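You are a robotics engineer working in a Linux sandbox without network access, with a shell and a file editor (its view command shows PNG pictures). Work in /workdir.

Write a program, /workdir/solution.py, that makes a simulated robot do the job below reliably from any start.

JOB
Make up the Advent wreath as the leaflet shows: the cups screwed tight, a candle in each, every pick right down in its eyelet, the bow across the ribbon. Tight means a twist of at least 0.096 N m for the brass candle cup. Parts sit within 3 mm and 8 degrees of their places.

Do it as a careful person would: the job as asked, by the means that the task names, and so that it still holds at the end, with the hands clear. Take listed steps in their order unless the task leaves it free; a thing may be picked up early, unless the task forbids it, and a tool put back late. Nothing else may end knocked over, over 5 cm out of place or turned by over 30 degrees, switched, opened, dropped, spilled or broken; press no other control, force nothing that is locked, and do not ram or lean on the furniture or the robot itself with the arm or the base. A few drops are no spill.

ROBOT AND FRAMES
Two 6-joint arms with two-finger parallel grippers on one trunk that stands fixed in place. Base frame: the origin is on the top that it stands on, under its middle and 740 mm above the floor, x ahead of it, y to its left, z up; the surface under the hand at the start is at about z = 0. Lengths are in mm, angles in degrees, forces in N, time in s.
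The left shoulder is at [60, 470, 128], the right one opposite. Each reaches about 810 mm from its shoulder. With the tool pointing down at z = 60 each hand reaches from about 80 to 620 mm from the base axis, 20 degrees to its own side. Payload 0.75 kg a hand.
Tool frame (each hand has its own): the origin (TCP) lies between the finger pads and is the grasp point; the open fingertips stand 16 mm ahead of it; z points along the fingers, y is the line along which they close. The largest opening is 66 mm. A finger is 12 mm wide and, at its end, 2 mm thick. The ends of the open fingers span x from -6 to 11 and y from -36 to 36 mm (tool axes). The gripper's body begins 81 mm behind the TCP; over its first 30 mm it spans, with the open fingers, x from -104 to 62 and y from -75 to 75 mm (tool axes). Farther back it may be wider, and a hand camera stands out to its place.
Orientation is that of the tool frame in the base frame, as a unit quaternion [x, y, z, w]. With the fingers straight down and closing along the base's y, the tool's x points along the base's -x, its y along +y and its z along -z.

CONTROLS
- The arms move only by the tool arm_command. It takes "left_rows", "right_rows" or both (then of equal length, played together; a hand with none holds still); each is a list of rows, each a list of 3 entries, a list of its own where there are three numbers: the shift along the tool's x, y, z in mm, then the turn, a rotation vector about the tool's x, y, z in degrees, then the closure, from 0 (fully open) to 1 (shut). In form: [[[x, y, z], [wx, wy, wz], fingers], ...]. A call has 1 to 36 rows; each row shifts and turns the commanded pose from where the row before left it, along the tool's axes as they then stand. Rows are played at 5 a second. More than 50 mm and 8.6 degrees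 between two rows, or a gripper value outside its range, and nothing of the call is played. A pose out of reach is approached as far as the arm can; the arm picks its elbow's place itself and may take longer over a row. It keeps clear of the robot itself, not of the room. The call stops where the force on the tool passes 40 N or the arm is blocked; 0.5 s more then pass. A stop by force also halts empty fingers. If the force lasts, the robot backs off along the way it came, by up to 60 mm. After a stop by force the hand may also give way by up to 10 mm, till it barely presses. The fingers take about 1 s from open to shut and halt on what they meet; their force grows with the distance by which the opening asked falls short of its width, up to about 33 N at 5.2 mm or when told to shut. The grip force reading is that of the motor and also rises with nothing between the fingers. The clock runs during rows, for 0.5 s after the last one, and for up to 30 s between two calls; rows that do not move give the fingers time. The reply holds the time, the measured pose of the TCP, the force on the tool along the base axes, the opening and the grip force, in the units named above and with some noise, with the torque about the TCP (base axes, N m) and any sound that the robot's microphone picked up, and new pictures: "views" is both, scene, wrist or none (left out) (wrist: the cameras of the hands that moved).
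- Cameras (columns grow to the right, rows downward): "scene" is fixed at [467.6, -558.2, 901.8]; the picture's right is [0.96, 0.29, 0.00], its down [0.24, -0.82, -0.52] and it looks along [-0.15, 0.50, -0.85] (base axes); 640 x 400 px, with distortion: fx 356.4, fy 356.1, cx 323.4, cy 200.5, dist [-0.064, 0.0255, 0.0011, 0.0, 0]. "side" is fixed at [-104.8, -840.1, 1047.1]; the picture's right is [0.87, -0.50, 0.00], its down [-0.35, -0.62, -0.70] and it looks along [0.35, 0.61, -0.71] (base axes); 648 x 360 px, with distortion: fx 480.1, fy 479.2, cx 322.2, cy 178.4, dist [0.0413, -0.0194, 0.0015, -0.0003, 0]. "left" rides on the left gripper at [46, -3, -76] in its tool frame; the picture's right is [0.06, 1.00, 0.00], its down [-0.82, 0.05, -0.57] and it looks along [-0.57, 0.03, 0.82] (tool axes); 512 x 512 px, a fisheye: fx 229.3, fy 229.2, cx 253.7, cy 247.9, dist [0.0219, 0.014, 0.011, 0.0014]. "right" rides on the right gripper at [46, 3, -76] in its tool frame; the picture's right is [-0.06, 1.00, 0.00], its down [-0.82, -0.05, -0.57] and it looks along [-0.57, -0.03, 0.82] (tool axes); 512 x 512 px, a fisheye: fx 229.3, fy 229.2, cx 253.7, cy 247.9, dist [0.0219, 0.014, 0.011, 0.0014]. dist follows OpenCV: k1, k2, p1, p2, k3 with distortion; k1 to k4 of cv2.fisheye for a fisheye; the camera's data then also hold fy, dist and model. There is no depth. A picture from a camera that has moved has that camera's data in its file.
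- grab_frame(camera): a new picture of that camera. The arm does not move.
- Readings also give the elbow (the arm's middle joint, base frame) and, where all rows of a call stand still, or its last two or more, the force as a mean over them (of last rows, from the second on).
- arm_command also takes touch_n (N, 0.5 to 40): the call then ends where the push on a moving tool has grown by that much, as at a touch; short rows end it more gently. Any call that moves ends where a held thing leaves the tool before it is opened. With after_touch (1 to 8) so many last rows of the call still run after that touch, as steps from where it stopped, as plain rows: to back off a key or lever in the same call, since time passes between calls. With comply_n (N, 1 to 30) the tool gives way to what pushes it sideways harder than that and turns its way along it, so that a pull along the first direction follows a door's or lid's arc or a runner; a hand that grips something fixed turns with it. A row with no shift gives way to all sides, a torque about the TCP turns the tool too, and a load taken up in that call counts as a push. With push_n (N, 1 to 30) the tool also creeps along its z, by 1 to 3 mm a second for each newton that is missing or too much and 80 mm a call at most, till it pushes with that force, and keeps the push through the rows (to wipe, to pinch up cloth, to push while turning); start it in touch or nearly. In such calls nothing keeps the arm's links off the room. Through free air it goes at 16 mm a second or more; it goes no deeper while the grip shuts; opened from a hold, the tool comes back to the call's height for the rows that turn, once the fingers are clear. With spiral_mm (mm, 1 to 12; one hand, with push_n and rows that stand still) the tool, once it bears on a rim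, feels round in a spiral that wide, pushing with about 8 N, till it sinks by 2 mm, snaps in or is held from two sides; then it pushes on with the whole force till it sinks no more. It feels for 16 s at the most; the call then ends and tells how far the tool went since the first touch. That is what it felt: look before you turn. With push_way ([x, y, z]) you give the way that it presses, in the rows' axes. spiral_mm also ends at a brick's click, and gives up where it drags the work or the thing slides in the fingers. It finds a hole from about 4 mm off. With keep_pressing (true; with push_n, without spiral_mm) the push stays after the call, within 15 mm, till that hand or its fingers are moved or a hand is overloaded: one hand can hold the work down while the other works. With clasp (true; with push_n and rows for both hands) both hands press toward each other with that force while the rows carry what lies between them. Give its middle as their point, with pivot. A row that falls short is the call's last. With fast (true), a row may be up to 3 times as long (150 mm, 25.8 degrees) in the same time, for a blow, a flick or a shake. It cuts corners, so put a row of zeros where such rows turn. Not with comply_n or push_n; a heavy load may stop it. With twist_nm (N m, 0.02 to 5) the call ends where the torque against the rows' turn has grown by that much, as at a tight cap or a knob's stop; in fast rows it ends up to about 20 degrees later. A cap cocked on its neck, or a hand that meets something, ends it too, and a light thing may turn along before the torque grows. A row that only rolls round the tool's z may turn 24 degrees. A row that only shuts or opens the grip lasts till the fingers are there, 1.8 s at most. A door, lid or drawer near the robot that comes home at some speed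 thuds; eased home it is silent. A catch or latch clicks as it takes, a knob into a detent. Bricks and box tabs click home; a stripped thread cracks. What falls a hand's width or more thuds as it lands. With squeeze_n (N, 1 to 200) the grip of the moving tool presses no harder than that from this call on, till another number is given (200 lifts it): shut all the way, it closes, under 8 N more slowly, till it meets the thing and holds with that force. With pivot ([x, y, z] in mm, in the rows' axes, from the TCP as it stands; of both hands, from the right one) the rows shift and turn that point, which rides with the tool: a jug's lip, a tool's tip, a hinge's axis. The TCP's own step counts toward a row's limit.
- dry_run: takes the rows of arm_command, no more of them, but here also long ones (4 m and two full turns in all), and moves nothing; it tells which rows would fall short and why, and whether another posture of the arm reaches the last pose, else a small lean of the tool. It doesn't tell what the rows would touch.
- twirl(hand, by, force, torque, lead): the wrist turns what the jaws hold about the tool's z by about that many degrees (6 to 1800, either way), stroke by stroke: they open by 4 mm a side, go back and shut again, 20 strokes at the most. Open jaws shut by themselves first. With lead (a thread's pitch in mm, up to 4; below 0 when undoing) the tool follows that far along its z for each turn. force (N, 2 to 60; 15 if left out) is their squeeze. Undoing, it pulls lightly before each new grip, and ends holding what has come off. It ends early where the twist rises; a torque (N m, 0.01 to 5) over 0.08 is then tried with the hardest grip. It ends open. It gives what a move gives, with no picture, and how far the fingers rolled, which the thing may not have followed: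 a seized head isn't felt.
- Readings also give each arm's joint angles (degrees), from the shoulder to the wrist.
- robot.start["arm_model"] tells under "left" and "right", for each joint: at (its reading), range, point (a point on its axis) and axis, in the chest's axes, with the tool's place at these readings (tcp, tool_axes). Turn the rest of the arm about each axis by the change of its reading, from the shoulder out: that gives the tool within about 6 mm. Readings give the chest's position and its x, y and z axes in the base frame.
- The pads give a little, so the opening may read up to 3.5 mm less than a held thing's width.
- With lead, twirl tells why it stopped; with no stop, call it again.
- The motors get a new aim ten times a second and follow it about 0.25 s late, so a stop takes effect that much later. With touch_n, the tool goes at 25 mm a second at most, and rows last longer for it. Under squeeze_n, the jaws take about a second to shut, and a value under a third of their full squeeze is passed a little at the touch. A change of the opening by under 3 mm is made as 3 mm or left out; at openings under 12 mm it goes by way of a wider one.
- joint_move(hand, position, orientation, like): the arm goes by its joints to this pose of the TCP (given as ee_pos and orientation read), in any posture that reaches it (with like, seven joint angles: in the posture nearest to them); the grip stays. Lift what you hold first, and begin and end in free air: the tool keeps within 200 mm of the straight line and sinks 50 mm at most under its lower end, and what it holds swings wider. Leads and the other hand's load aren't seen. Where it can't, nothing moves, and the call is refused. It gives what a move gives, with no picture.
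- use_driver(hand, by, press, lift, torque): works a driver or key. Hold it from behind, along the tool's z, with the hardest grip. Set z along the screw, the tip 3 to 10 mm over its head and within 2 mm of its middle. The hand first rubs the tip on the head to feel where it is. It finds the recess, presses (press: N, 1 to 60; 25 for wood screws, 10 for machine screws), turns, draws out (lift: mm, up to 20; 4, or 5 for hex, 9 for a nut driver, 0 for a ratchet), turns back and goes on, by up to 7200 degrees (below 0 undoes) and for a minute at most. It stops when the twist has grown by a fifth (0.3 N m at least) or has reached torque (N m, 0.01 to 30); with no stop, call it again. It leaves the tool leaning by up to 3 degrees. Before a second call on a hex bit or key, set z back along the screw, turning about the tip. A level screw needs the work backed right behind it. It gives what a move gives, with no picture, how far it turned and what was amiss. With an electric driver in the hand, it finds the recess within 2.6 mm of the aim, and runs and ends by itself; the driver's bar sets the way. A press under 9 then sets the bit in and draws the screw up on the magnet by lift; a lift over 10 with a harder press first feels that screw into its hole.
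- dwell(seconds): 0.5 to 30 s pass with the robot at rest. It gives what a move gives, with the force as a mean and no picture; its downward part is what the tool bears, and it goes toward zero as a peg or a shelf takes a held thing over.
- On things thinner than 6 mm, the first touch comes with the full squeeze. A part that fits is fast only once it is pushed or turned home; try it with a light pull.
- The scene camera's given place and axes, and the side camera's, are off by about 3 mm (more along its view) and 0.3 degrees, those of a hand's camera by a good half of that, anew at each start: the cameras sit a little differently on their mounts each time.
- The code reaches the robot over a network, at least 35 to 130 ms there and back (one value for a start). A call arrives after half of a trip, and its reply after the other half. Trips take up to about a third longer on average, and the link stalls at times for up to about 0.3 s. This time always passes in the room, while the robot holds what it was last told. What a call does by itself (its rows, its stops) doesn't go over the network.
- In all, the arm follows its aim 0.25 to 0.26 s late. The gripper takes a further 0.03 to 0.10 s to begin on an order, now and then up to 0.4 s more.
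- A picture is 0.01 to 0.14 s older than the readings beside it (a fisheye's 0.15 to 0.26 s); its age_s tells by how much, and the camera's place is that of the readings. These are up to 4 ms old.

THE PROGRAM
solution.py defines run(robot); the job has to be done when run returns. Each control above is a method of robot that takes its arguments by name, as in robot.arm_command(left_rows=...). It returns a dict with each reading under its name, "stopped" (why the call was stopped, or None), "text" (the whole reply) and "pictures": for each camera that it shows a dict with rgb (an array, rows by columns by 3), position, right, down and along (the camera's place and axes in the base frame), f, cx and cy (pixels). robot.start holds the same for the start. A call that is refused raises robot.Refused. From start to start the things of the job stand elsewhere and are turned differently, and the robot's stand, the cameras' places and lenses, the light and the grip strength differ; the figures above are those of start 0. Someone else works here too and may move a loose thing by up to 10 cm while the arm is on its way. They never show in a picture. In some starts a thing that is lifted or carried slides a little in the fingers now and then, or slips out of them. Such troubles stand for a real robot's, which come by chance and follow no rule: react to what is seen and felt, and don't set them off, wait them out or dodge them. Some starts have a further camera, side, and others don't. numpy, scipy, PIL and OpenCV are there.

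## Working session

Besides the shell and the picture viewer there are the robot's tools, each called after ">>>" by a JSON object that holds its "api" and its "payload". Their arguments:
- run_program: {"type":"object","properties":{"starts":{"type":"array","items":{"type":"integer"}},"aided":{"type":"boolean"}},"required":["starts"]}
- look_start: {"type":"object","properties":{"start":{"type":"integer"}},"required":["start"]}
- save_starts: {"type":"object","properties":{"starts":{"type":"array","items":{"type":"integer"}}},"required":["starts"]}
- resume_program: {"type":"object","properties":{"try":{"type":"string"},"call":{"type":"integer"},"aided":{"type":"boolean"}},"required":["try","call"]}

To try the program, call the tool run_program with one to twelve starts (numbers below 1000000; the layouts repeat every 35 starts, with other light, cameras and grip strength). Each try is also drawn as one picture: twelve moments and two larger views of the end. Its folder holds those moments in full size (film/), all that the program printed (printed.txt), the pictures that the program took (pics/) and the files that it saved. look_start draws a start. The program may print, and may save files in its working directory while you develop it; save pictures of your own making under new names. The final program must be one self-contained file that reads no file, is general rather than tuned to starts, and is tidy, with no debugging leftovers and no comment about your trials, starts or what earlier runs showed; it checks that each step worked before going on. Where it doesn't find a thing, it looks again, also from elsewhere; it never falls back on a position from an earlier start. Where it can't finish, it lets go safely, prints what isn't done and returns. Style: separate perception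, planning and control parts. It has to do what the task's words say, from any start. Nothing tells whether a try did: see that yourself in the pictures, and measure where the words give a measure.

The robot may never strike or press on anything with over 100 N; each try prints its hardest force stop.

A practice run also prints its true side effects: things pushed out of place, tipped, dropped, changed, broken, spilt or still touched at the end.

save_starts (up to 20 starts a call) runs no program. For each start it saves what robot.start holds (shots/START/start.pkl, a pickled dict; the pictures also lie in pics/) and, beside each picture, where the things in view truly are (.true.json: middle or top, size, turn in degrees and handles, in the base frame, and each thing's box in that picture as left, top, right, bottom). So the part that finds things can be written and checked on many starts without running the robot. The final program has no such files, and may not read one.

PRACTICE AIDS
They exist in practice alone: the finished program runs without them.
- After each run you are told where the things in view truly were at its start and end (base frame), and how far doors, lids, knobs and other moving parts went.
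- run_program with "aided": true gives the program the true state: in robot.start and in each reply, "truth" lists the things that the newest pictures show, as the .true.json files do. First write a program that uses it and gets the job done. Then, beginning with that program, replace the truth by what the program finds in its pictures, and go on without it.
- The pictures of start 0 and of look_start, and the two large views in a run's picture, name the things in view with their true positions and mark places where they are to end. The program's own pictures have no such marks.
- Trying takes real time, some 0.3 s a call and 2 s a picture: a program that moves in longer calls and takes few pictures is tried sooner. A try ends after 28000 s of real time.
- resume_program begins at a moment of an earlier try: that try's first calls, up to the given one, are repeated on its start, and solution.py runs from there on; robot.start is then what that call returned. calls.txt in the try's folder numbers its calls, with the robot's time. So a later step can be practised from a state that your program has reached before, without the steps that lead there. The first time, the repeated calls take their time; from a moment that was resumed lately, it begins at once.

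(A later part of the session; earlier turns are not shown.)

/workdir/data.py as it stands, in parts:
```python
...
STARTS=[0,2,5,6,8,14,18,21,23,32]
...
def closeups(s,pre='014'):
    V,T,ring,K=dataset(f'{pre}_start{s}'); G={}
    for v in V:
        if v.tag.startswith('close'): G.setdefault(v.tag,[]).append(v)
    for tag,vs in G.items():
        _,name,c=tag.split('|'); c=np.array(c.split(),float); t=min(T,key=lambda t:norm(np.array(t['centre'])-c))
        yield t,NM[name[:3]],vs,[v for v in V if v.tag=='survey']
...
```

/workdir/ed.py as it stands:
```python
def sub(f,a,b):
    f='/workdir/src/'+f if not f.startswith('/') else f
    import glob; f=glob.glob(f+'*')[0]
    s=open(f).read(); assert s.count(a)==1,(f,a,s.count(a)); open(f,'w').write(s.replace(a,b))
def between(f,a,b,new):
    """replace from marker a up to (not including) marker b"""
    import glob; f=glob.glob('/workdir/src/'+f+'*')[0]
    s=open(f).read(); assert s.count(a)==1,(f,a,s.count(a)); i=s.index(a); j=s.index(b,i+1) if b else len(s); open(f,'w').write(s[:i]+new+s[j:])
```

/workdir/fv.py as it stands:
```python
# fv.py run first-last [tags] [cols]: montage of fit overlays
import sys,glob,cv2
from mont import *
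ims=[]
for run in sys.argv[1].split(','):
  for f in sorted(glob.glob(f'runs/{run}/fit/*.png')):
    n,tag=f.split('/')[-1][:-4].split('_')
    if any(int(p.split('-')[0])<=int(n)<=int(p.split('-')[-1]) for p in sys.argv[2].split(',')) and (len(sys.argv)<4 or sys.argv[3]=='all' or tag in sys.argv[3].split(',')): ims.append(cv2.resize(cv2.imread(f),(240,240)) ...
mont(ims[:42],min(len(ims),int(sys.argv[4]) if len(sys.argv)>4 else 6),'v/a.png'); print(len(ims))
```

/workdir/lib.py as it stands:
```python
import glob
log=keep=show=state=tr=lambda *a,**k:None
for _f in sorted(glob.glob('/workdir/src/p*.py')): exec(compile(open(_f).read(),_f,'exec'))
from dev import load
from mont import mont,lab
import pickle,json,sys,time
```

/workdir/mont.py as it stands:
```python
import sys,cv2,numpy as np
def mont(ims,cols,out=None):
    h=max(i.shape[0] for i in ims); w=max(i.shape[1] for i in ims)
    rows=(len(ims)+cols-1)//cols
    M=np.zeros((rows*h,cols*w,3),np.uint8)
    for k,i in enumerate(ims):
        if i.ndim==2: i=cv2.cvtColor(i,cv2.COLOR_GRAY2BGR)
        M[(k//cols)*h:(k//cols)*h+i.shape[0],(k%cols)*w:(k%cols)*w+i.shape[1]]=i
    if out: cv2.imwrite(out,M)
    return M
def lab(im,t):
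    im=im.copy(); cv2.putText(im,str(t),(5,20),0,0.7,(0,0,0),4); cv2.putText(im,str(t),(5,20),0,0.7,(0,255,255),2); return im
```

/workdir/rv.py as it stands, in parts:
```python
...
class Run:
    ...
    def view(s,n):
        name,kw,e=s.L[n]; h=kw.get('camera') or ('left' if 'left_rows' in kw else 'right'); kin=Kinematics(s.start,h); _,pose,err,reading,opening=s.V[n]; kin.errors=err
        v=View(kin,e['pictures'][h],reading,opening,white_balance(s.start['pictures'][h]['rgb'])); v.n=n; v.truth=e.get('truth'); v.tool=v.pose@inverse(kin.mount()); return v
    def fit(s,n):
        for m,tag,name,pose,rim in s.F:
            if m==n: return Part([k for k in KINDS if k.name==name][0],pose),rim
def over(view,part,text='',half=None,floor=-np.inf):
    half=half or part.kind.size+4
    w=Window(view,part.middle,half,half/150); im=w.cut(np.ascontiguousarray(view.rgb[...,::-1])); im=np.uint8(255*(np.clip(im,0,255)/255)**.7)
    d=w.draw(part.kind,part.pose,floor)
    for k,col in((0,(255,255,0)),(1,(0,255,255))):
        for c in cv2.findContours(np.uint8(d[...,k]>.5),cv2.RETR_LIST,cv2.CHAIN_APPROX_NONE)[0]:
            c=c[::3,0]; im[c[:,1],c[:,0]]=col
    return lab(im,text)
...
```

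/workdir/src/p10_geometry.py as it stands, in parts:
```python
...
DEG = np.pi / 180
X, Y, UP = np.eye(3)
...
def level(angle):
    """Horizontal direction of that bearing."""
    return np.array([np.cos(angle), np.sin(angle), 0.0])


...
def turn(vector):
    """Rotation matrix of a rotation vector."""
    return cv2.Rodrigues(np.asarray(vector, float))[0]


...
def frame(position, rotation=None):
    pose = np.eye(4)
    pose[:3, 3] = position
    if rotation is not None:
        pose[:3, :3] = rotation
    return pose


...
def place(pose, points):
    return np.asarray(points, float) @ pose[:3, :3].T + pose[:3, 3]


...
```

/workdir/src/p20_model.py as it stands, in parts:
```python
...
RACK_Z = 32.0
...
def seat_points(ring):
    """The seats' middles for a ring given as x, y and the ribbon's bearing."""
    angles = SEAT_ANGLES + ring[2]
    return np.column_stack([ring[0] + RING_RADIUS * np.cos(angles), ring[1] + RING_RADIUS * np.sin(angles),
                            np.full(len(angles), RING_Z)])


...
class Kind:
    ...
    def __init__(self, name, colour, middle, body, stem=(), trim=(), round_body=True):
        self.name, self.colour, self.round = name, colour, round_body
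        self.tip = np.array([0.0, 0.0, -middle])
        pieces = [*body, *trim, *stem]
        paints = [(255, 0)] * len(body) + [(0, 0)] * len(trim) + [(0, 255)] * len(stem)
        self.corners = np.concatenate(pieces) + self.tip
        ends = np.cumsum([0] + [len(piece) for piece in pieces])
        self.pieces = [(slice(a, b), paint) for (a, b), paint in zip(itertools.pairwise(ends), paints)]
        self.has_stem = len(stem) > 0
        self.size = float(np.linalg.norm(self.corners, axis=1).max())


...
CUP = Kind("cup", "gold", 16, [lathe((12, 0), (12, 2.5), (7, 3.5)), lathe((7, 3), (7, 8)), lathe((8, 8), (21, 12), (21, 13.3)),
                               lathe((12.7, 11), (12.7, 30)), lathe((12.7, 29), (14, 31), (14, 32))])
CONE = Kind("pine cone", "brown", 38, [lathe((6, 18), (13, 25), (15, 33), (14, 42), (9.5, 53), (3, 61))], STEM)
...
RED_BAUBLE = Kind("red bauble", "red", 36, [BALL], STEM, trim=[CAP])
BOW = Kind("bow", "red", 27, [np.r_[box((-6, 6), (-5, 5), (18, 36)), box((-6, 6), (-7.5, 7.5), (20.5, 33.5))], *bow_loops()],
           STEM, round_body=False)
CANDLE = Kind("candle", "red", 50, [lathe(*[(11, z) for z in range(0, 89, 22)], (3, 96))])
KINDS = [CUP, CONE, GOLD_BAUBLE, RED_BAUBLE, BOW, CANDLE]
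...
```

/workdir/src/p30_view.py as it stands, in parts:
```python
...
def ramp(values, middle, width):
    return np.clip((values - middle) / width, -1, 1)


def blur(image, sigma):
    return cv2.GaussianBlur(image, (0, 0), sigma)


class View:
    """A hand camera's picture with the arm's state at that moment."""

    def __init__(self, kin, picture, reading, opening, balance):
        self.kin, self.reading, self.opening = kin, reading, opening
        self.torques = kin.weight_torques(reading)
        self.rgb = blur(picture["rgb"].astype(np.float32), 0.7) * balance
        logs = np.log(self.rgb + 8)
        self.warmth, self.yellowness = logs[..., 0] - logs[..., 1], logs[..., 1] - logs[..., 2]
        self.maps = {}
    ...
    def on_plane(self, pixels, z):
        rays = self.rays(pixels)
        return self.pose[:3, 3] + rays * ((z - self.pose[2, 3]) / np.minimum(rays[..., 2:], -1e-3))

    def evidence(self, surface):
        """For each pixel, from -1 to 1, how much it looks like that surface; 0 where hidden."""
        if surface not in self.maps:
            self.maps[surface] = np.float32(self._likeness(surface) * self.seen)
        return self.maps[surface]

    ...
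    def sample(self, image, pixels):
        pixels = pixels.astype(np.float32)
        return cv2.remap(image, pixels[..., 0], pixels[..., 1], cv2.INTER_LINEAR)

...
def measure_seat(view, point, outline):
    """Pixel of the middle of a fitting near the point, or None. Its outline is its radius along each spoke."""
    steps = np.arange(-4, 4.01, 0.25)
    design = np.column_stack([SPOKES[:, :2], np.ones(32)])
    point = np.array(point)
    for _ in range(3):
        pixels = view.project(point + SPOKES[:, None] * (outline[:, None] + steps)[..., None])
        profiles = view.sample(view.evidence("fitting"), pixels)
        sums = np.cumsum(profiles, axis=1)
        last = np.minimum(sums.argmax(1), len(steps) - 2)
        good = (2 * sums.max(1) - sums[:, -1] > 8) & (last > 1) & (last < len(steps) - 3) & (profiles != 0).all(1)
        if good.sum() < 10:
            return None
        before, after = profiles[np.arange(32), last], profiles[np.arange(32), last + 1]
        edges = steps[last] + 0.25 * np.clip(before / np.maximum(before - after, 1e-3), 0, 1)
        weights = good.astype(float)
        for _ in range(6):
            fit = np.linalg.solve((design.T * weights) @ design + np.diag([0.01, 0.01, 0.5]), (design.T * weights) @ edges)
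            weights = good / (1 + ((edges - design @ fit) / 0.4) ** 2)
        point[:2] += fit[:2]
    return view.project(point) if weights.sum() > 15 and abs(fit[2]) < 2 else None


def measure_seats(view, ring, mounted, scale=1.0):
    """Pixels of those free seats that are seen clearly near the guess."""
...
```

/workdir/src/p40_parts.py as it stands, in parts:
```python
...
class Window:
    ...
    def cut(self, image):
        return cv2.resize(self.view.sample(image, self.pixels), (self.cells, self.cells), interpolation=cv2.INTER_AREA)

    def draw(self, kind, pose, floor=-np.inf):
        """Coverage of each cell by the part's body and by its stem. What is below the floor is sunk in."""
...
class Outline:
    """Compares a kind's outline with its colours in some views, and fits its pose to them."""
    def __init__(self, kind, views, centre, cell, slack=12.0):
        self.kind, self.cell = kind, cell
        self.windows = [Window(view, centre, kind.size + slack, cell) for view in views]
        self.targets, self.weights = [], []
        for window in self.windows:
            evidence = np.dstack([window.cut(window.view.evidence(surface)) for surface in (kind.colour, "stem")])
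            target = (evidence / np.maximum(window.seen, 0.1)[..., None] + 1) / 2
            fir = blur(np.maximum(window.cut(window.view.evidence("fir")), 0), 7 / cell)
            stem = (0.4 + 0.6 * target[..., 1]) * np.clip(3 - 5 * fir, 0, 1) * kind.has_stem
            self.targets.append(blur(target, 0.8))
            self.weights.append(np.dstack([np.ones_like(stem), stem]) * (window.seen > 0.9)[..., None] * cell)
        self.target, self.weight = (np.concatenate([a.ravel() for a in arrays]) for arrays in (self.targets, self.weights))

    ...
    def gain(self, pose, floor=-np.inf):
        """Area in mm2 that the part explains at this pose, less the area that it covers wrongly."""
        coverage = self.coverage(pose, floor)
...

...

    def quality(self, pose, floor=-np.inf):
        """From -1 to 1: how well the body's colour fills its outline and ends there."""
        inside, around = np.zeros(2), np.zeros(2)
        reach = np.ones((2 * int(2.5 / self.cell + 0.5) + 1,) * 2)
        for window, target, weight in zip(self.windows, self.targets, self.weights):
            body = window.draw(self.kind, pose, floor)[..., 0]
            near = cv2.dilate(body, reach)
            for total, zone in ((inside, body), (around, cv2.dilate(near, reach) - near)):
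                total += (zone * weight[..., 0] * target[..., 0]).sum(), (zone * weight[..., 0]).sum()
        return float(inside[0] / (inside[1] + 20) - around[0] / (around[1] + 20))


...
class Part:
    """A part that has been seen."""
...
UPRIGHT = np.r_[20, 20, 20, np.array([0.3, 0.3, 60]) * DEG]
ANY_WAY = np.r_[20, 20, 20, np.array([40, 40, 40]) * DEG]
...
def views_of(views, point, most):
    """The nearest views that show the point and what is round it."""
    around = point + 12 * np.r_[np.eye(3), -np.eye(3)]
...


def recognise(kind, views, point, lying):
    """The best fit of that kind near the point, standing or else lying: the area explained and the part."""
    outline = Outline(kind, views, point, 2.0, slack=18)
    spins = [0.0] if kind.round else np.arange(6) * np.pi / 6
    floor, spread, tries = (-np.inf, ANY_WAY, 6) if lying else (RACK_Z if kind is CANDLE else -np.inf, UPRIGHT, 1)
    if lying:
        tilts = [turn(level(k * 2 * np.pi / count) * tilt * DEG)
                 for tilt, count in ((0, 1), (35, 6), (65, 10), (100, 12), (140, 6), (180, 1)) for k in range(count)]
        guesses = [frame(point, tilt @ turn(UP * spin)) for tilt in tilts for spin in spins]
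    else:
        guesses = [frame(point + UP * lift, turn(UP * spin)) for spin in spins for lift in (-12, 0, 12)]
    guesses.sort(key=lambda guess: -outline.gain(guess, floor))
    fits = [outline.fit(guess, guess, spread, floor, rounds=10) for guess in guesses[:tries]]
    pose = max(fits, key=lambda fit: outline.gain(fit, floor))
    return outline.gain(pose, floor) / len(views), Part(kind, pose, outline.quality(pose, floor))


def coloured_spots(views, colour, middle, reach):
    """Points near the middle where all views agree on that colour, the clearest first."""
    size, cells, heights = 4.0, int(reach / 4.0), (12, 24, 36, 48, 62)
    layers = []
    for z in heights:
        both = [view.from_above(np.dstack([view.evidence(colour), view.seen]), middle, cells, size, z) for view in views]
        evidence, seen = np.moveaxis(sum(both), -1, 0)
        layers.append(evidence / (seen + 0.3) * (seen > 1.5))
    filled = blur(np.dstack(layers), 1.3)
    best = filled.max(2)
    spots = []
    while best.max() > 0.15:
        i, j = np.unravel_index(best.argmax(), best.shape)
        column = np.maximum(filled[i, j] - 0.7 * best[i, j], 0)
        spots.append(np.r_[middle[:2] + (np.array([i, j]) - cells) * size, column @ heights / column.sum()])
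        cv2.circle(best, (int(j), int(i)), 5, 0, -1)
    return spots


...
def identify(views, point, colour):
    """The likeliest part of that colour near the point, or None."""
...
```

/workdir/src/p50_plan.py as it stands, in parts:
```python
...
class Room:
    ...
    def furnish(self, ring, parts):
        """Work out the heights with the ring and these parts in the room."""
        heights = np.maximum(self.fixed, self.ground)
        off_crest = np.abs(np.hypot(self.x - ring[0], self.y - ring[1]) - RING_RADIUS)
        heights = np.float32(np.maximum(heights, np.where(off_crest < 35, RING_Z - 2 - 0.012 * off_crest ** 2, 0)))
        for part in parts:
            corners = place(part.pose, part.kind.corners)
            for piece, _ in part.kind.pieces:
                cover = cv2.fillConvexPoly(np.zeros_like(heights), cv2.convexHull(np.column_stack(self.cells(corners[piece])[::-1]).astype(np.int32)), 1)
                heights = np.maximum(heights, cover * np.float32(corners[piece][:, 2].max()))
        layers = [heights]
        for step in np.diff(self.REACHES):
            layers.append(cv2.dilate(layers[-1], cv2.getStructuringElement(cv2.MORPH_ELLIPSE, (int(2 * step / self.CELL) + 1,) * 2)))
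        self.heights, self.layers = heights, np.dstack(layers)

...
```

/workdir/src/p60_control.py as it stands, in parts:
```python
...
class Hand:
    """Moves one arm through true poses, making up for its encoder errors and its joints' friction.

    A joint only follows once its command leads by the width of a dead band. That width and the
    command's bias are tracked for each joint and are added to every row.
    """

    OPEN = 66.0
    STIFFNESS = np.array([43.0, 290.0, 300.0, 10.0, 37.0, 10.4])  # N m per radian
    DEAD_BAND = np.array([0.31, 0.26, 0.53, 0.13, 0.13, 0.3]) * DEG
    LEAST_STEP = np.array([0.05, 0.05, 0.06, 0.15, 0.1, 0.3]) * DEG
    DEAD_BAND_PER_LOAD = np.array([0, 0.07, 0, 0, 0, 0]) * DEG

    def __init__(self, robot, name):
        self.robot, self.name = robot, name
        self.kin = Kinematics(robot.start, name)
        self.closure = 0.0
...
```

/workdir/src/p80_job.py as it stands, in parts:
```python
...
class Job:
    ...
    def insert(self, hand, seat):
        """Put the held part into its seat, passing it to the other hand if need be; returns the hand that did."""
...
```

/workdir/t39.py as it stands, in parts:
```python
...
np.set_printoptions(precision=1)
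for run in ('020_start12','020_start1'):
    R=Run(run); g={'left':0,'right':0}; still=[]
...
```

View /workdir/v/a.png

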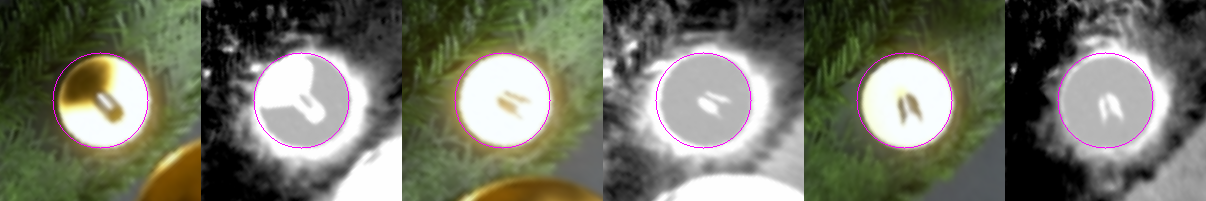

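```bash
cd /workdir && cp -r src src_ctx5 && cat > /tmp/e.py <<'E'
import sys; sys.path.insert(0,'/workdir')
from ed import *
sub('p30','''        profiles = view.sample(view.evidence("fitting"), pixels)
''','''        whiteness = view.sample(view.rgb, pixels).min(2)
        glaring = (whiteness[:, :8].min(1) > 190) & (outline > 10)
        profiles = np.where(glaring[:, None], ramp(whiteness, 140, 70) * view.sample(view.seen, pixels),
                            view.sample(view.evidence("fitting"), pixels))
''')
sub('p60','[43.0, 290.0, 300.0, 10.0, 37.0, 10.4]','[43.0, 330.0, 300.0, 45.0, 45.0, 35.0]')
E
python /tmp/e.py; cat > t35.py <<'E'
from rv import *
R=Run('020_start7'); ring=np.array([381.8,-82.8,179*DEG])
for n in (81,83,85,89,91,93):
    v=R.view(n); f=measure_seats(v,ring,[]); print(n,{k:(v.on_plane(p,45)-seat_points(ring)[k])[:2] for k,p in f.items()})
E
python t35.py
```

```text
81 {2: array([-0. ,  0.9]), 8: array([0.5, 1.5]), 9: array([0.6, 1. ])}
83 {2: array([0.1, 1.1]), 7: array([0.4, 0.9]), 8: array([-0.2,  1.7]), 9: array([0.1, 0.6])}
85 {2: array([0.8, 1.1]), 8: array([0.9, 1. ]), 9: array([0.7, 1.1]), 10: array([0.3, 0.9])}
89 {8: array([0.7, 1.4]), 9: array([0.7, 0.8])}
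91 {2: array([0.8, 1. ]), 8: array([0.9, 1. ]), 9: array([1.3, 0.6]), 10: array([0.6, 0.8])}
93 {2: array([0.5, 1.3]), 7: array([0.8, 0.9]), 8: array([0.1, 2.2]), 9: array([0.4, 0.9])}
```

```bash
cd /workdir && cat > t35.py <<'E'
from rv import *
ims=[]
R=Run('020_start12')
for n in (486,488,491,530,532,535):
    if n not in R.V: n+=1
    v=R.view(n); part=R.fit(486 if n<500 else 530)[0]
    o=Outline(part.kind,[v],part.middle,.5,10); w=o.windows[0]
    g=lambda a:cv2.cvtColor(np.uint8(np.clip(255*a,0,255)),cv2.COLOR_GRAY2BGR)
    ims+=[np.uint8(np.clip(w.cut(np.ascontiguousarray(v.rgb[...,::-1])),0,255)),g(o.targets[0][...,1]),g(2*o.weights[0][...,1]),g((w.cut(v.evidence('gold'))+1)/2)]
mont(ims,8,'v/a.png')
E
python t35.py
```

```text
(no output)
```

View /workdir/v/a.png

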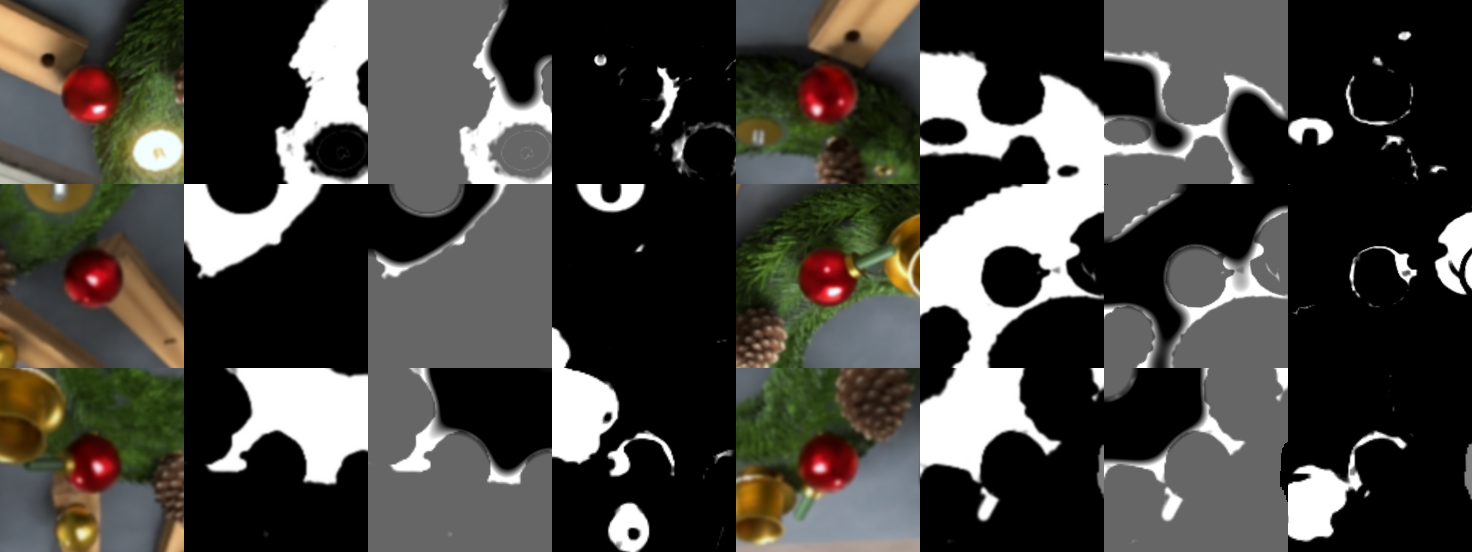

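```bash
cd /workdir && grep -l "identify" t*.py a*.py | xargs ls -t | head -3; grep -l measure_held t*.py; cat $(grep -l "identify" t*.py | xargs ls -t | head -1); ls -d runs/01[5-9]* | tr '\n' ' '; ls runs/01[5-9]*/log.pkl | tr '\n' ' '
```

```text
t35.py
src_ctx5
pk.py
t25.py
from rv import *
ims=[]
R=Run('020_start12')
for n in (486,488,491,530,532,535):
    if n not in R.V: n+=1
    v=R.view(n); part=R.fit(486 if n<500 else 530)[0]
    o=Outline(part.kind,[v],part.middle,.5,10); w=o.windows[0]
    g=lambda a:cv2.cvtColor(np.uint8(np.clip(255*a,0,255)),cv2.COLOR_GRAY2BGR)
    ims+=[np.uint8(np.clip(w.cut(np.ascontiguousarray(v.rgb[...,::-1])),0,255)),g(o.targets[0][...,1]),g(2*o.weights[0][...,1]),g((w.cut(v.evidence('gold'))+1)/2)]
mont(ims,8,'v/a.png')
runs/015_start1 runs/015_start3 runs/016_start1 runs/016_start3 runs/016_start4 runs/016_start7 runs/017_start3 runs/018_start1 runs/018_start3 runs/018_start4 runs/019_start1 runs/019_start12 runs/019_start16 runs/019_start3 runs/019_start7 runs/015_start1/log.pkl runs/015_start3/log.pkl runs/016_start1/log.pkl runs/016_start3/log.pkl runs/016_start7/log.pkl runs/017_start3/log.pkl runs/018_start1/log.pkl runs/018_start3/log.pkl runs/018_start4/log.pkl runs/019_start1/log.pkl runs/019_start12/log.pkl runs/019_start16/log.pkl runs/019_start3/log.pkl runs/019_start7/log.pkl 
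```

```bash
cd /workdir && cat > /tmp/e.py <<'E'
import sys; sys.path.insert(0,'/workdir')
from ed import *
sub('p40','''            fir = blur(np.maximum(window.cut(window.view.evidence("fir")), 0), 7 / cell)
            stem = (0.4 + 0.6 * target[..., 1]) * np.clip(3 - 5 * fir, 0, 1) * kind.has_stem
''','''            # Green that is too broad for a stem is fir, and tells nothing.
            fir = cv2.dilate(cv2.erode(np.uint8(target[..., 1] > 0.3), disc(6.5 / cell)), disc(11 / cell))
            stem = (0.5 + 0.5 * target[..., 1]) * (1 - fir) * kind.has_stem
''')
sub('p30','''class View:
''','''def disc(radius):
    return cv2.getStructuringElement(cv2.MORPH_ELLIPSE, (2 * round(radius) + 1,) * 2)


class View:
''')
sub('p50','cv2.getStructuringElement(cv2.MORPH_ELLIPSE, (int(2 * step / self.CELL) + 1,) * 2)','disc(step / self.CELL)')
between('p40','''def recognise(''','''def coloured_spots''','''def attitudes(kind):
    """Rotations that spread over all the ways in which that kind can lie."""
    count = 150 if kind.round and kind.has_stem else 40
    tilts = [turn(level(2.39996 * k) * np.arccos(1 - 2 * k / (count - 1))) for k in range(count)]
    return [tilt @ turn(UP * spin) for tilt in tilts for spin in kind.spins]


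def recognise(kind, views, point, lying):
    """The best fit of that kind near the point, standing or else lying: the area explained and the part."""
    outline = Outline(kind, views, point, 2.0, slack=18)
    floor, spread, tries = (-np.inf, ANY_WAY, 6) if lying else (RACK_Z if kind is CANDLE else -np.inf, UPRIGHT, 1)
    if lying:
        guesses = [frame(point, attitude) for attitude in attitudes(kind)]
    else:
        guesses = [frame(point + UP * lift, turn(UP * spin)) for spin in kind.spins for lift in (-12, 0, 12)]
    pose = outline.search(guesses, spread, floor, tries)
    return outline.gain(pose, floor) / len(views), Part(kind, pose, outline.quality(pose, floor))


''')
sub('p40','''    def quality(self, pose, floor=-np.inf):
''','''    def search(self, guesses, spread, floor, tries):
        """The best of the fits that begin at the likeliest guesses."""
        guesses = sorted(guesses, key=lambda guess: -self.gain(guess, floor))
        return max((self.fit(guess, guess, spread, floor, rounds=10) for guess in guesses[:tries]), key=lambda fit: self.gain(fit, floor))

    def stem_seen(self, pose):
        """Area in mm2 of green that lies within the stem's outline."""
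        return sum(float((window.draw(self.kind, pose) * target * weight ** 2)[..., 1].sum())
                   for window, target, weight in zip(self.windows, self.targets, self.weights))

    def quality(self, pose, floor=-np.inf):
''')
sub('p20','''        self.has_stem = len(stem) > 0
''','''        self.has_stem = len(stem) > 0
        self.spins = [0.0] if round_body else np.arange(6) * np.pi / 6
''')
E
cat > tid.py <<'E'
# regression of identify on close-ups
from data import *
from rv import Run,over
ims=[]; t0=time.time()
def case(tag,views,p,colour,want):
    t=time.time(); f=identify(views,p,colour)
    print(tag,want,'->',f and '%s T%.0f q%.2f'%(f.kind.name,f.tilt/DEG,f.quality),f and (f.middle-p).round(0),'%.1fs'%(time.time()-t)) if not f or want[0] is not None and (f.kind.name[:3]!=want[0] or abs(f.tilt/DEG-want[1])>8) or want[1]>3 else None
part=int(sys.argv[1])
for s in STARTS[part::2]:
    for t,kind,vs,sv in closeups(s):
        sp=coloured_spots(vs,kind.colour,t['p'],28)
        if sp: case(s,vs,sp[0],kind.colour,(kind.name[:3],t['tilt']))
        else: print(s,kind.name,'no spot')
if part:
  R=Run('020_start12')
  for ns,w in (((486,488,491),('red',0)),((530,532,535),('red',111))):
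    case('020',[R.view(n if n in R.V else n+1) for n in ns],R.fit(ns[0])[0].middle+2,'red',w)
print(time.time()-t0)
E
(python tid.py 0 > /tmp/o0 2>&1 & python tid.py 1 > /tmp/o1 2>&1; wait); cat /tmp/o0 /tmp/o1; python /tmp/e.py;  (python tid.py 0 > /tmp/n0 2>&1 & python tid.py 1 > /tmp/n1 2>&1; wait); echo NEW; cat /tmp/n0 /tmp/n1
```

```text
0 ('cup', 63) -> cup T0 q0.78 [-1.  0. -4.] 0.3s
0 ('gol', 0) -> gold bauble T142 q0.70 [-5. -3. 13.] 0.3s
0 ('bow', 0) -> candle T109 q0.52 [-15.   5.  -7.] 0.5s
5 ('cup', 7) -> cup T0 q0.71 [11.  3.  0.] 0.2s
5 ('gol', 0) -> gold bauble T140 q0.68 [1. 1. 4.] 0.2s
5 ('bow', 54) -> red bauble T144 q0.56 [13.  6. -8.] 0.5s
8 cup no spot
8 cup no spot
8 ('pin', 68) -> pine cone T64 q0.67 [6. 1. 2.] 0.1s
8 ('gol', 7) -> gold bauble T146 q0.63 [-1.  4.  7.] 0.2s
8 ('bow', 0) -> red bauble T86 q0.51 [-1.  1. -6.] 0.5s
18 ('pin', 88) -> pine cone T80 q0.80 [-2.  1. -1.] 0.1s
18 ('gol', 0) -> gold bauble T140 q0.72 [ 1.  2. -0.] 0.2s
18 ('bow', 0) -> candle T85 q0.47 [  7. -11.  -7.] 0.4s
23 ('cup', 32) -> cup T0 q0.83 [-1.  4. -1.] 0.2s
23 ('pin', 0) -> pine cone T27 q0.64 [ 1. -1. -1.] 0.1s
23 ('red', 5) -> red bauble T0 q0.83 [-2.  0.  6.] 0.5s
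23 ('gol', 0) -> gold bauble T146 q0.67 [1. 6. 3.] 0.3s
23 ('bow', 90) -> red bauble T142 q0.48 [-5. -1. -6.] 0.5s
22.502081394195557
2 ('gol', 70) -> gold bauble T65 q0.76 [ 3. -1. -0.] 0.2s
2 ('bow', 0) -> red bauble T73 q0.51 [  3.   0. -11.] 0.5s
6 ('gol', 0) -> gold bauble T157 q0.69 [4. 1. 0.] 0.2s
6 ('bow', 95) -> bow T94 q0.67 [-0.  1. -2.] 0.4s
14 ('gol', 0) -> gold bauble T128 q0.69 [0. 3. 3.] 0.2s
14 ('bow', 180) -> None None 0.4s
21 ('cup', 55) -> cup T0 q0.81 [-1.  1. -4.] 0.2s
21 ('gol', 0) -> gold bauble T140 q0.68 [2. 4. 3.] 0.2s
21 ('bow', 14) -> bow T0 q0.47 [ 24.   8. -14.] 0.4s
32 ('cup', 108) -> cup T103 q0.75 [ 3. -2. -2.] 0.2s
32 ('gol', 4) -> gold bauble T0 q0.74 [-7.  3.  8.] 0.2s
32 ('gol', 0) -> gold bauble T164 q0.65 [-5. -1. 12.] 0.3s
32 ('bow', 34) -> candle T121 q0.54 [ 20. -14.  10.] 0.5s
020 ('red', 0) -> red bauble T108 q0.76 [-1. -2. -0.] 0.7s
020 ('red', 111) -> red bauble T113 q0.73 [-2. -2.  1.] 0.7s
24.614241123199463
NEW
0 ('cup', 63) -> cup T0 q0.78 [-1.  0. -4.] 0.3s
0 ('bow', 0) -> candle T109 q0.52 [-15.   5.  -7.] 0.5s
5 ('cup', 7) -> cup T0 q0.71 [11.  3.  0.] 0.3s
5 ('pin', 0) -> pine cone T24 q0.56 [-3. -3.  7.] 0.1s
5 ('bow', 54) -> red bauble T144 q0.50 [12.  6. -5.] 0.5s
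8 cup no spot
8 cup no spot
8 ('pin', 68) -> pine cone T65 q0.67 [6. 1. 2.] 0.1s
8 ('gol', 7) -> gold bauble T0 q0.62 [-1.  4.  8.] 0.3s
8 ('bow', 0) -> red bauble T57 q0.46 [-1.  2. -5.] 0.5s
18 ('pin', 88) -> pine cone T79 q0.80 [-2.  1. -1.] 0.1s
18 ('bow', 0) -> candle T80 q0.45 [  2. -11.  -2.] 0.5s
23 ('cup', 32) -> cup T0 q0.83 [-1.  4. -1.] 0.3s
23 ('pin', 0) -> pine cone T31 q0.64 [-0. -1. -0.] 0.1s
23 ('red', 5) -> red bauble T0 q0.82 [-2.  0.  6.] 0.5s
23 ('bow', 90) -> None None 0.5s
24.75842046737671
2 ('gol', 70) -> gold bauble T62 q0.76 [ 3. -1. -0.] 0.3s
2 ('bow', 0) -> red bauble T148 q0.53 [  5.   3. -13.] 0.5s
6 ('bow', 95) -> bow T94 q0.66 [-0.  1. -3.] 0.5s
14 ('bow', 180) -> None None 0.5s
21 ('cup', 55) -> cup T0 q0.81 [-1.  1. -4.] 0.3s
21 ('bow', 14) -> bow T0 q0.45 [ 23.   7. -13.] 0.5s
32 ('cup', 108) -> cup T109 q0.74 [ 3. -2. -2.] 0.2s
32 ('gol', 4) -> gold bauble T0 q0.74 [-6.  3.  8.] 0.3s
32 ('bow', 34) -> red bauble T132 q0.51 [10. -5.  1.] 0.5s
020 ('red', 111) -> red bauble T112 q0.74 [-2. -2.  1.] 0.8s
26.924309968948364
```

```bash
cd /workdir && cat > t35.py <<'E'
from data import *
from rv import over
ims=[]; C=[]
for s in STARTS:
    for t,kind,vs,sv in closeups(s):
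        for v in vs+sv: v.maps={}; v.raw=None
        if kind is BOW or t['tilt']>20 or kind is CONE:
            sv=views_of(sv,t['p'],3)
            C.append((s,t,KINDS.index(kind),vs,sv))
pickle.dump(C,open('v/C.pkl','wb'))
for s,t,k,vs,sv in C:
    if KINDS[k] is BOW:
        p=t['p']+UP*9*np.cos(t['tilt']*DEG)
        g,f=recognise(BOW,vs,p,t['tilt']>5); sp=coloured_spots(vs,'red',t['p'],40)
        print(s,len(vs),t['tilt'],'gain %.0f q%.2f T%.0f'%(g,f.quality,f.tilt/DEG),(f.middle-p).round(),[(x-p).round() for x in sp],[round(recognise(k,vs,sp[0],l)[0]) for k in (BOW,CANDLE,RED_BAUBLE) for l in (0,1)])
        ims+=[cv2.resize(over(v,f,str(s)),(200,200)) for v in vs[:2]]
mont(ims,8,'v/a.png')
E
python t35.py
```

```text
0 2 0 gain 940 q0.75 T0 [-1.  4.  0.] [array([ 40.,  12., -15.]), array([20.,  8., -3.]), array([ 0.,  4., -3.]), array([-24.,   4.,  -3.]), array([ 16., -12.,   9.])] [290, 668, -232, 564, 483, 482]
2 2 0 gain 822 q0.71 T0 [ 1. -1. -4.] [array([12., 20., -6.]), array([  4.,   0., -11.]), array([ 16.,  40., -15.]), array([-12., -28.,  -3.])] [671, 601, 303, 655, 392, 403]
5 2 54 gain 1197 q0.82 T50 [-6.  0.  1.] [array([ 8.,  4., 15.]), array([-20.,   0., -17.]), array([ 20.,  24., -13.]), array([ 36.,  40., -17.]), array([-24., -20.,  19.])] [556, 539, 467, 782, 423, 442]
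6 2 95 gain 533 q0.57 T91 [  0.   8. -12.] [array([-4.,  0., -1.]), array([-4., 32., -1.])] [314, 671, 85, 347, 137, 209]
8 2 0 gain 891 q0.67 T0 [ 2.  1. -1.] [array([20., 20., -3.]), array([ 0.,  0., -3.]), array([ 24.,  40., -15.]), array([-20., -16.,  -3.]), array([-20.,   8., -15.]), array([ 40.,  24., -15.])] [546, 495, 342, 721, 419, 426]
14 2 180 gain 943 q0.73 T175 [ 0. -2. -2.] [array([ -4., -32.,   8.]), array([ 0., 20.,  3.]), array([  0., -12.,   3.])] [681, 512, 207, 592, 337, 338]
18 2 0 gain 922 q0.75 T0 [ 4. -0. -1.] [array([  4.,  40., -15.]), array([ 0., 20., -3.]), array([ 4.,  0., -3.]), array([  8., -24.,  -3.]), array([ 28., -20., -15.])] [283, 639, -63, 452, 486, 467]
21 2 14 gain 934 q0.72 T16 [ 4. -0. -1.] [array([ 32.,   0., -15.]), array([ 0.,  0., -3.]), array([-20.,  -4.,   9.]), array([-16.,  16., -15.]), array([ 16.,  16., -15.])] [174, 585, 221, 1064, 371, 369]
23 2 90 gain 693 q0.67 T81 [-2. 12. -1.] [array([-4., 16., -8.]), array([32., 32., -8.]), array([16., 12.,  8.]), array([-24.,  12.,  -8.])] [400, 826, 144, 353, 130, 268]
32 2 34 gain 906 q0.74 T30 [-4.  6.  0.] [array([-4.,  4.,  1.]), array([-20.,  28., -23.]), array([16., -4.,  8.]), array([-24.,   8.,   1.]), array([  4.,  24., -23.]), array([ 36.,   8., -11.]), array([  0., -20.,  27.])] [591, 913, 260, 666, 213, 276]
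```

View /workdir/v/a.png

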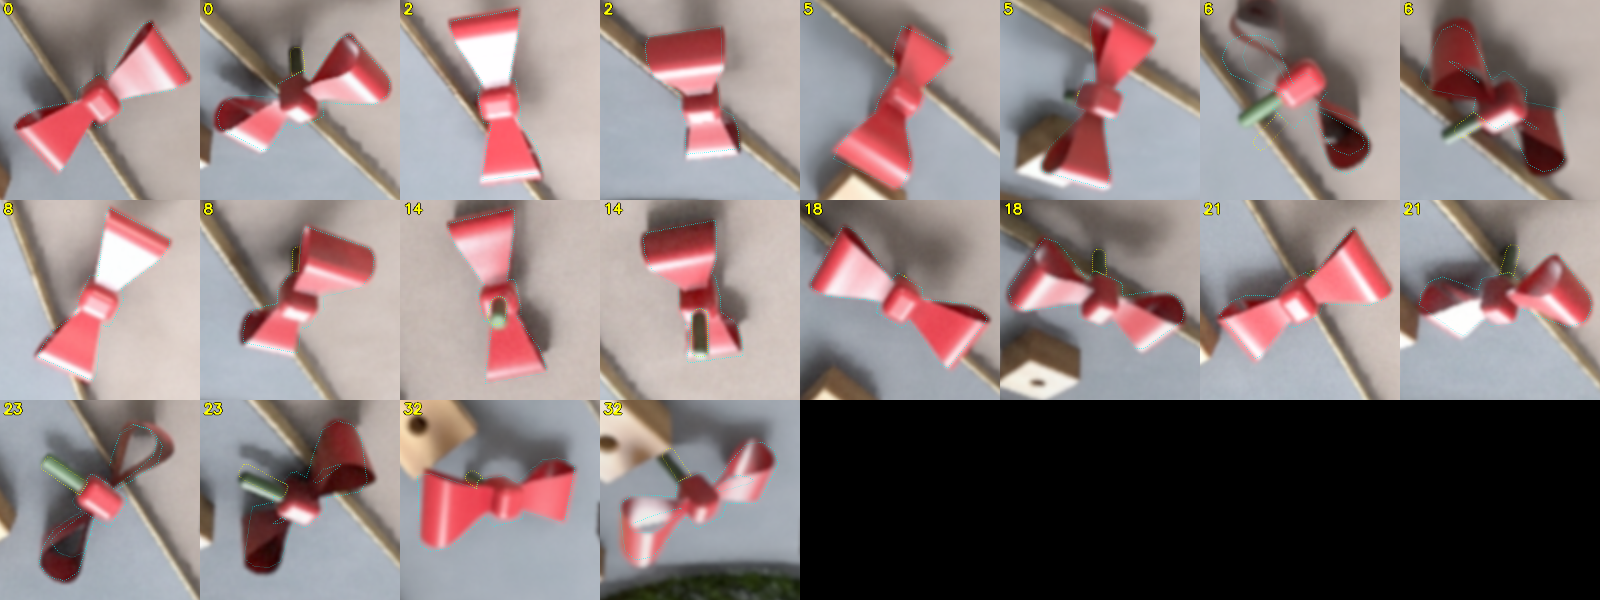

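```bash
cd /workdir && cat > /tmp/e.py <<'E'
import sys; sys.path.insert(0,'/workdir')
from ed import *
between('p40','''def recognise(''','''def coloured_spots''','''def recognise(kind, views, point, lying):
    """The best fit of that kind near the point, standing or else lying: the area explained and the part."""
    floor, spread, tries = (-np.inf, ANY_WAY, 5) if lying else (RACK_Z if kind is CANDLE else -np.inf, UPRIGHT, 2)
    rotations = attitudes(kind) if lying else [turn(UP * spin) for spin in kind.spins]
    lengthwise = 0.5 * kind.size * (UP if kind.round else X)
    found = []
    for shares in ((-1, 0, 1), (0,)):
        outline = Outline(kind, views, point, 2.0, slack=8 * len(shares))
        guesses = [frame(point + share * rotation @ lengthwise, rotation) for rotation in rotations for share in shares]
        pose = outline.search(guesses, spread, floor, tries)
        found.append((outline.gain(pose, floor) / len(views), Part(kind, pose, outline.quality(pose, floor))))
        point = pose[:3, 3]
    return max(found, key=lambda option: option[0])


''')
E
python /tmp/e.py; sed -i "s/(kind.name\[:3\],t\['tilt'\]))/(kind.name[:3],min([u for u in vs[0].truth if u['name']==t['name']] or [t],key=lambda u:norm(np.array(u['centre'])-t['centre']))['tilt']))/" tid.py; (python tid.py 0 > /tmp/n0 2>&1 & python tid.py 1 > /tmp/n1 2>&1; wait); cat /tmp/n0 /tmp/n1
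```

```text
0 ('cup', 63) -> cup T0 q0.78 [-1.  0. -4.] 0.5s
5 ('cup', 7) -> cup T0 q0.71 [10.  4.  1.] 0.6s
5 ('pin', 0) -> pine cone T24 q0.56 [-3. -3.  7.] 0.3s
5 ('bow', 54) -> bow T50 q0.83 [22.  4. 15.] 1.1s
8 cup no spot
8 cup no spot
8 ('pin', 68) -> pine cone T64 q0.67 [6. 1. 2.] 0.3s
8 ('gol', 7) -> gold bauble T0 q0.62 [-1.  3.  8.] 0.6s
18 ('pin', 88) -> pine cone T79 q0.80 [-2.  1. -1.] 0.3s
18 ('red', 0) -> bow T131 q0.69 [ 10.   7. -13.] 1.0s
23 ('cup', 32) -> cup T0 q0.83 [-1.  4. -1.] 0.5s
23 ('red', 5) -> red bauble T0 q0.82 [-2.  0.  6.] 1.0s
23 ('bow', 90) -> red bauble T141 q0.47 [-6. -1. -6.] 1.1s
48.18624567985535
2 ('gol', 70) -> gold bauble T60 q0.76 [ 3. -1. -0.] 0.6s
6 ('bow', 95) -> bow T95 q0.67 [-1.  0. -2.] 1.1s
14 ('bow', 180) -> None None 1.1s
21 ('cup', 55) -> cup T0 q0.81 [-0.  1. -4.] 0.5s
21 ('bow', 14) -> bow T15 q0.72 [ 32.   4. -10.] 1.0s
32 ('cup', 108) -> cup T107 q0.75 [ 3. -2. -2.] 0.5s
32 ('gol', 4) -> gold bauble T0 q0.74 [-6.  3.  7.] 0.5s
32 ('bow', 34) -> candle T129 q0.58 [ 22. -14.   9.] 1.1s
020 ('red', 111) -> red bauble T112 q0.74 [-2. -2.  1.] 1.7s
52.68455624580383
```

```bash
cd /workdir && cat > t35.py <<'E'
from data import *
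from rv import over
ims=[]
for s,names in ((0,'cup'),(23,'cup bow'),(21,'cup'),(18,'red'),(14,'bow'),(32,'bow'),(5,'pin')):
    for t,kind,vs,sv in closeups(s):
        if kind.name[:3] in names and (kind is not CUP or t['tilt']>20):
            sp=coloured_spots(vs,kind.colour,t['p'],28)
            res=[recognise(k,vs,sp[0],l) for k in KINDS if k.colour==kind.colour for l in (0,1)]
            print(s,kind.name,t['tilt'],t['foot_top_z'],[(u['tilt'],u['centre']) for u in vs[0].truth if u['name']==t['name']],(sp[0]-t['p']).round(),['%s %.0f T%.0f q%.2f lo%.0f'%(f.kind.name[:3],g,f.tilt/DEG,f.quality,place(f.pose,f.kind.corners)[:,2].min()) for g,f in res])
            g,f=max(res,key=lambda o:o[0])
            ims+=[cv2.resize(over(v,f,str(s),half=55),(200,200)) for v in vs[:2]]
mont(ims,8,'v/a.png')
E
python t35.py
```

```text
0 cup 63 [-7.0, 48.0] [(0, [377.0, 136.0, 28.0]), (0, [408.0, 198.0, 28.0]), (0, [306.0, 149.0, 28.0]), (63, [203.0, 306.0, 20.0])] [12.  0. -2.] ['cup 1105 T0 q0.78 lo-3', 'cup 1096 T70 q0.81 lo-5', 'gol 859 T0 q0.51 lo-11', 'gol 869 T42 q0.54 lo-3']
23 cup 32 [-9.0, 49.0] [(0, [330.0, 174.0, 28.0]), (0, [352.0, 257.0, 28.0]), (32, [172.0, 194.0, 20.0]), (0, [245.0, 341.0, 28.0])] [ 8. -4. -2.] ['cup 1102 T0 q0.83 lo1', 'cup 1117 T21 q0.84 lo-2', 'gol 897 T0 q0.54 lo-8', 'gol 910 T90 q0.57 lo14']
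23 bow 90 [3.0, 38.0] [(90, [187.0, -268.0, 20.0])] [28. 28.  4.] ['red 189 T0 q0.41 lo-22', 'red 253 T141 q0.47 lo3', 'bow 276 T0 q0.37 lo-19', 'bow 431 T51 q0.42 lo-15', 'can 234 T0 q0.50 lo-56', 'can 442 T37 q0.41 lo-50']
21 cup 55 [-11.0, 48.0] [(0, [338.0, 189.0, 28.0]), (0, [309.0, 332.0, 28.0]), (0, [217.0, 217.0, 28.0]), (55, [247.0, 426.0, 19.0])] [ 8.  0. -1.] ['cup 1136 T0 q0.81 lo-2', 'cup 1162 T58 q0.87 lo-5', 'gol 874 T0 q0.51 lo-10', 'gol 898 T84 q0.59 lo10']
18 red bauble 0 [14.0, 65.0] [(0, [461.0, -247.0, 38.0]), (0, [345.0, -331.0, 40.0])] [ 4.  0. 12.] ['red 570 T0 q0.81 lo16', 'red 573 T48 q0.82 lo26', 'bow 273 T0 q0.35 lo11', 'bow 620 T131 q0.69 lo10', 'can 707 T0 q0.66 lo-29', 'can 644 T39 q0.66 lo-13']
18 red bauble 0 [12.0, 63.0] [(0, [461.0, -247.0, 38.0]), (0, [345.0, -331.0, 40.0])] [12.  4.  2.] ['red 707 T0 q0.85 lo12', 'red 713 T48 q0.85 lo22', 'bow 291 T0 q0.35 lo8', 'bow 629 T57 q0.68 lo2', 'can 758 T0 q0.68 lo-31', 'can 682 T39 q0.67 lo-17']
14 bow 180 [0.0, 36.0] [(180, [109.0, -267.0, 18.0])] [ 0. 28. -6.] ['red 418 T0 q0.48 lo-47', 'red 423 T40 q0.48 lo-41', 'bow 1047 T0 q0.72 lo-20', 'bow 1083 T6 q0.72 lo-20', 'can 212 T0 q0.40 lo-64', 'can 929 T99 q0.57 lo-17']
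32 bow 34 [-6.0, 62.0] [(34, [221.0, -236.0, 28.0])] [-28.  28. -11.] ['red 380 T0 q0.48 lo-19', 'red 394 T98 q0.46 lo7', 'bow 752 T0 q0.55 lo4', 'bow 929 T61 q0.68 lo9', 'can 408 T1 q0.33 lo-62', 'can 992 T129 q0.58 lo-7']
5 pine cone 0 [12.0, 73.0] [(0, [468.0, -241.0, 45.0]), (0, [419.0, -302.0, 43.0])] [0. 0. 7.] ['pin 479 T0 q0.67 lo13', 'pin 506 T18 q0.69 lo18']
5 pine cone 0 [14.0, 75.0] [(0, [468.0, -241.0, 45.0]), (0, [419.0, -302.0, 43.0])] [4. 4. 3.] ['pin 378 T0 q0.54 lo12', 'pin 411 T24 q0.56 lo19']
```

View /workdir/v/a.png

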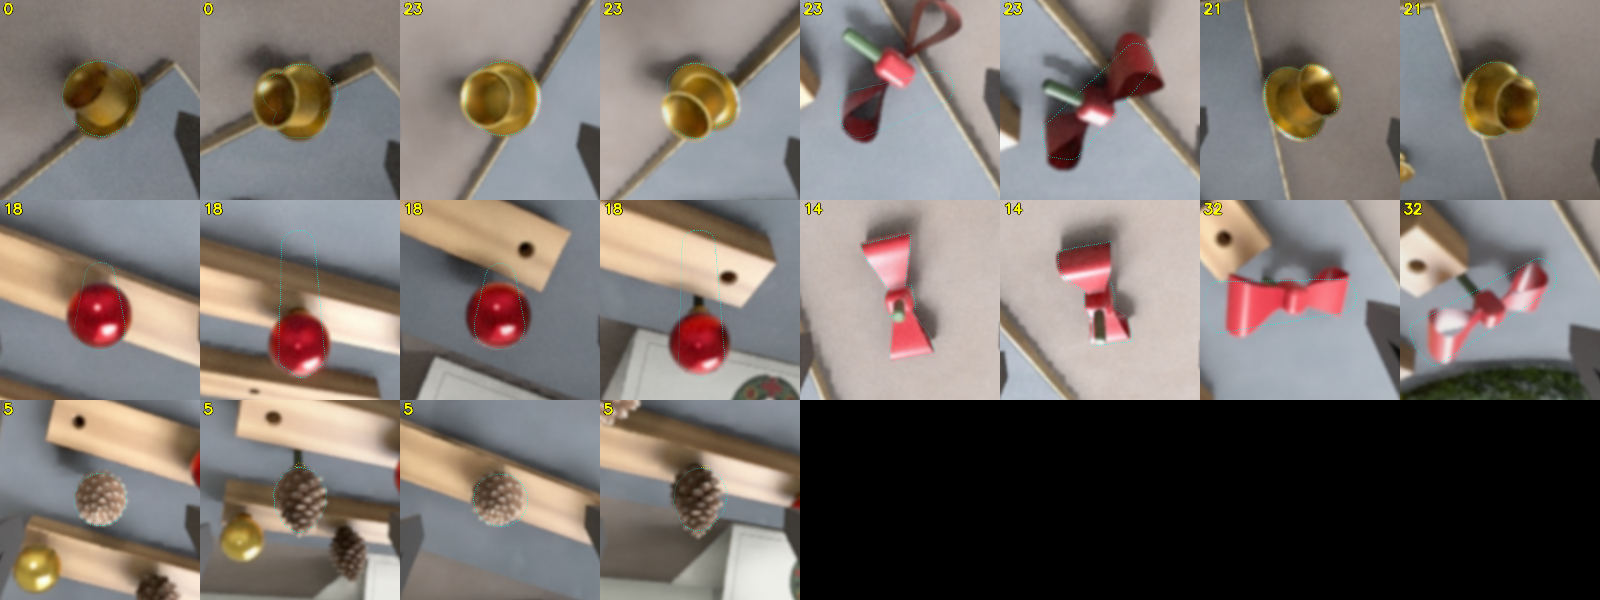

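```bash
cd /workdir && python fv.py 020_start12 389-483 all 7; ls -la runs/020_start12/log.pkl; ls runs/020_start12/pics/*.png | wc -l; python -c "
from rv import *
R=Run('020_start12'); print(len(R.V), sum(len(e.get('pictures') or {}) for _,_,e in R.L.values()))
print([t for t in R.L[420][2]['truth'] if 'cone' in t['name']][0])"
```

```text
15
-rw-r--r-- 1 agent agent 36888196 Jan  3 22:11 runs/020_start12/log.pkl
97
94 97
{'name': 'pine cone pick', 'centre': [418.0, -195.0, 71.0], 'size': [30.0, 30.0, 61.0], 'yaw': -94.0, 'tilt': 6, 'foot_top_z': [38.0, 103.0]}
```

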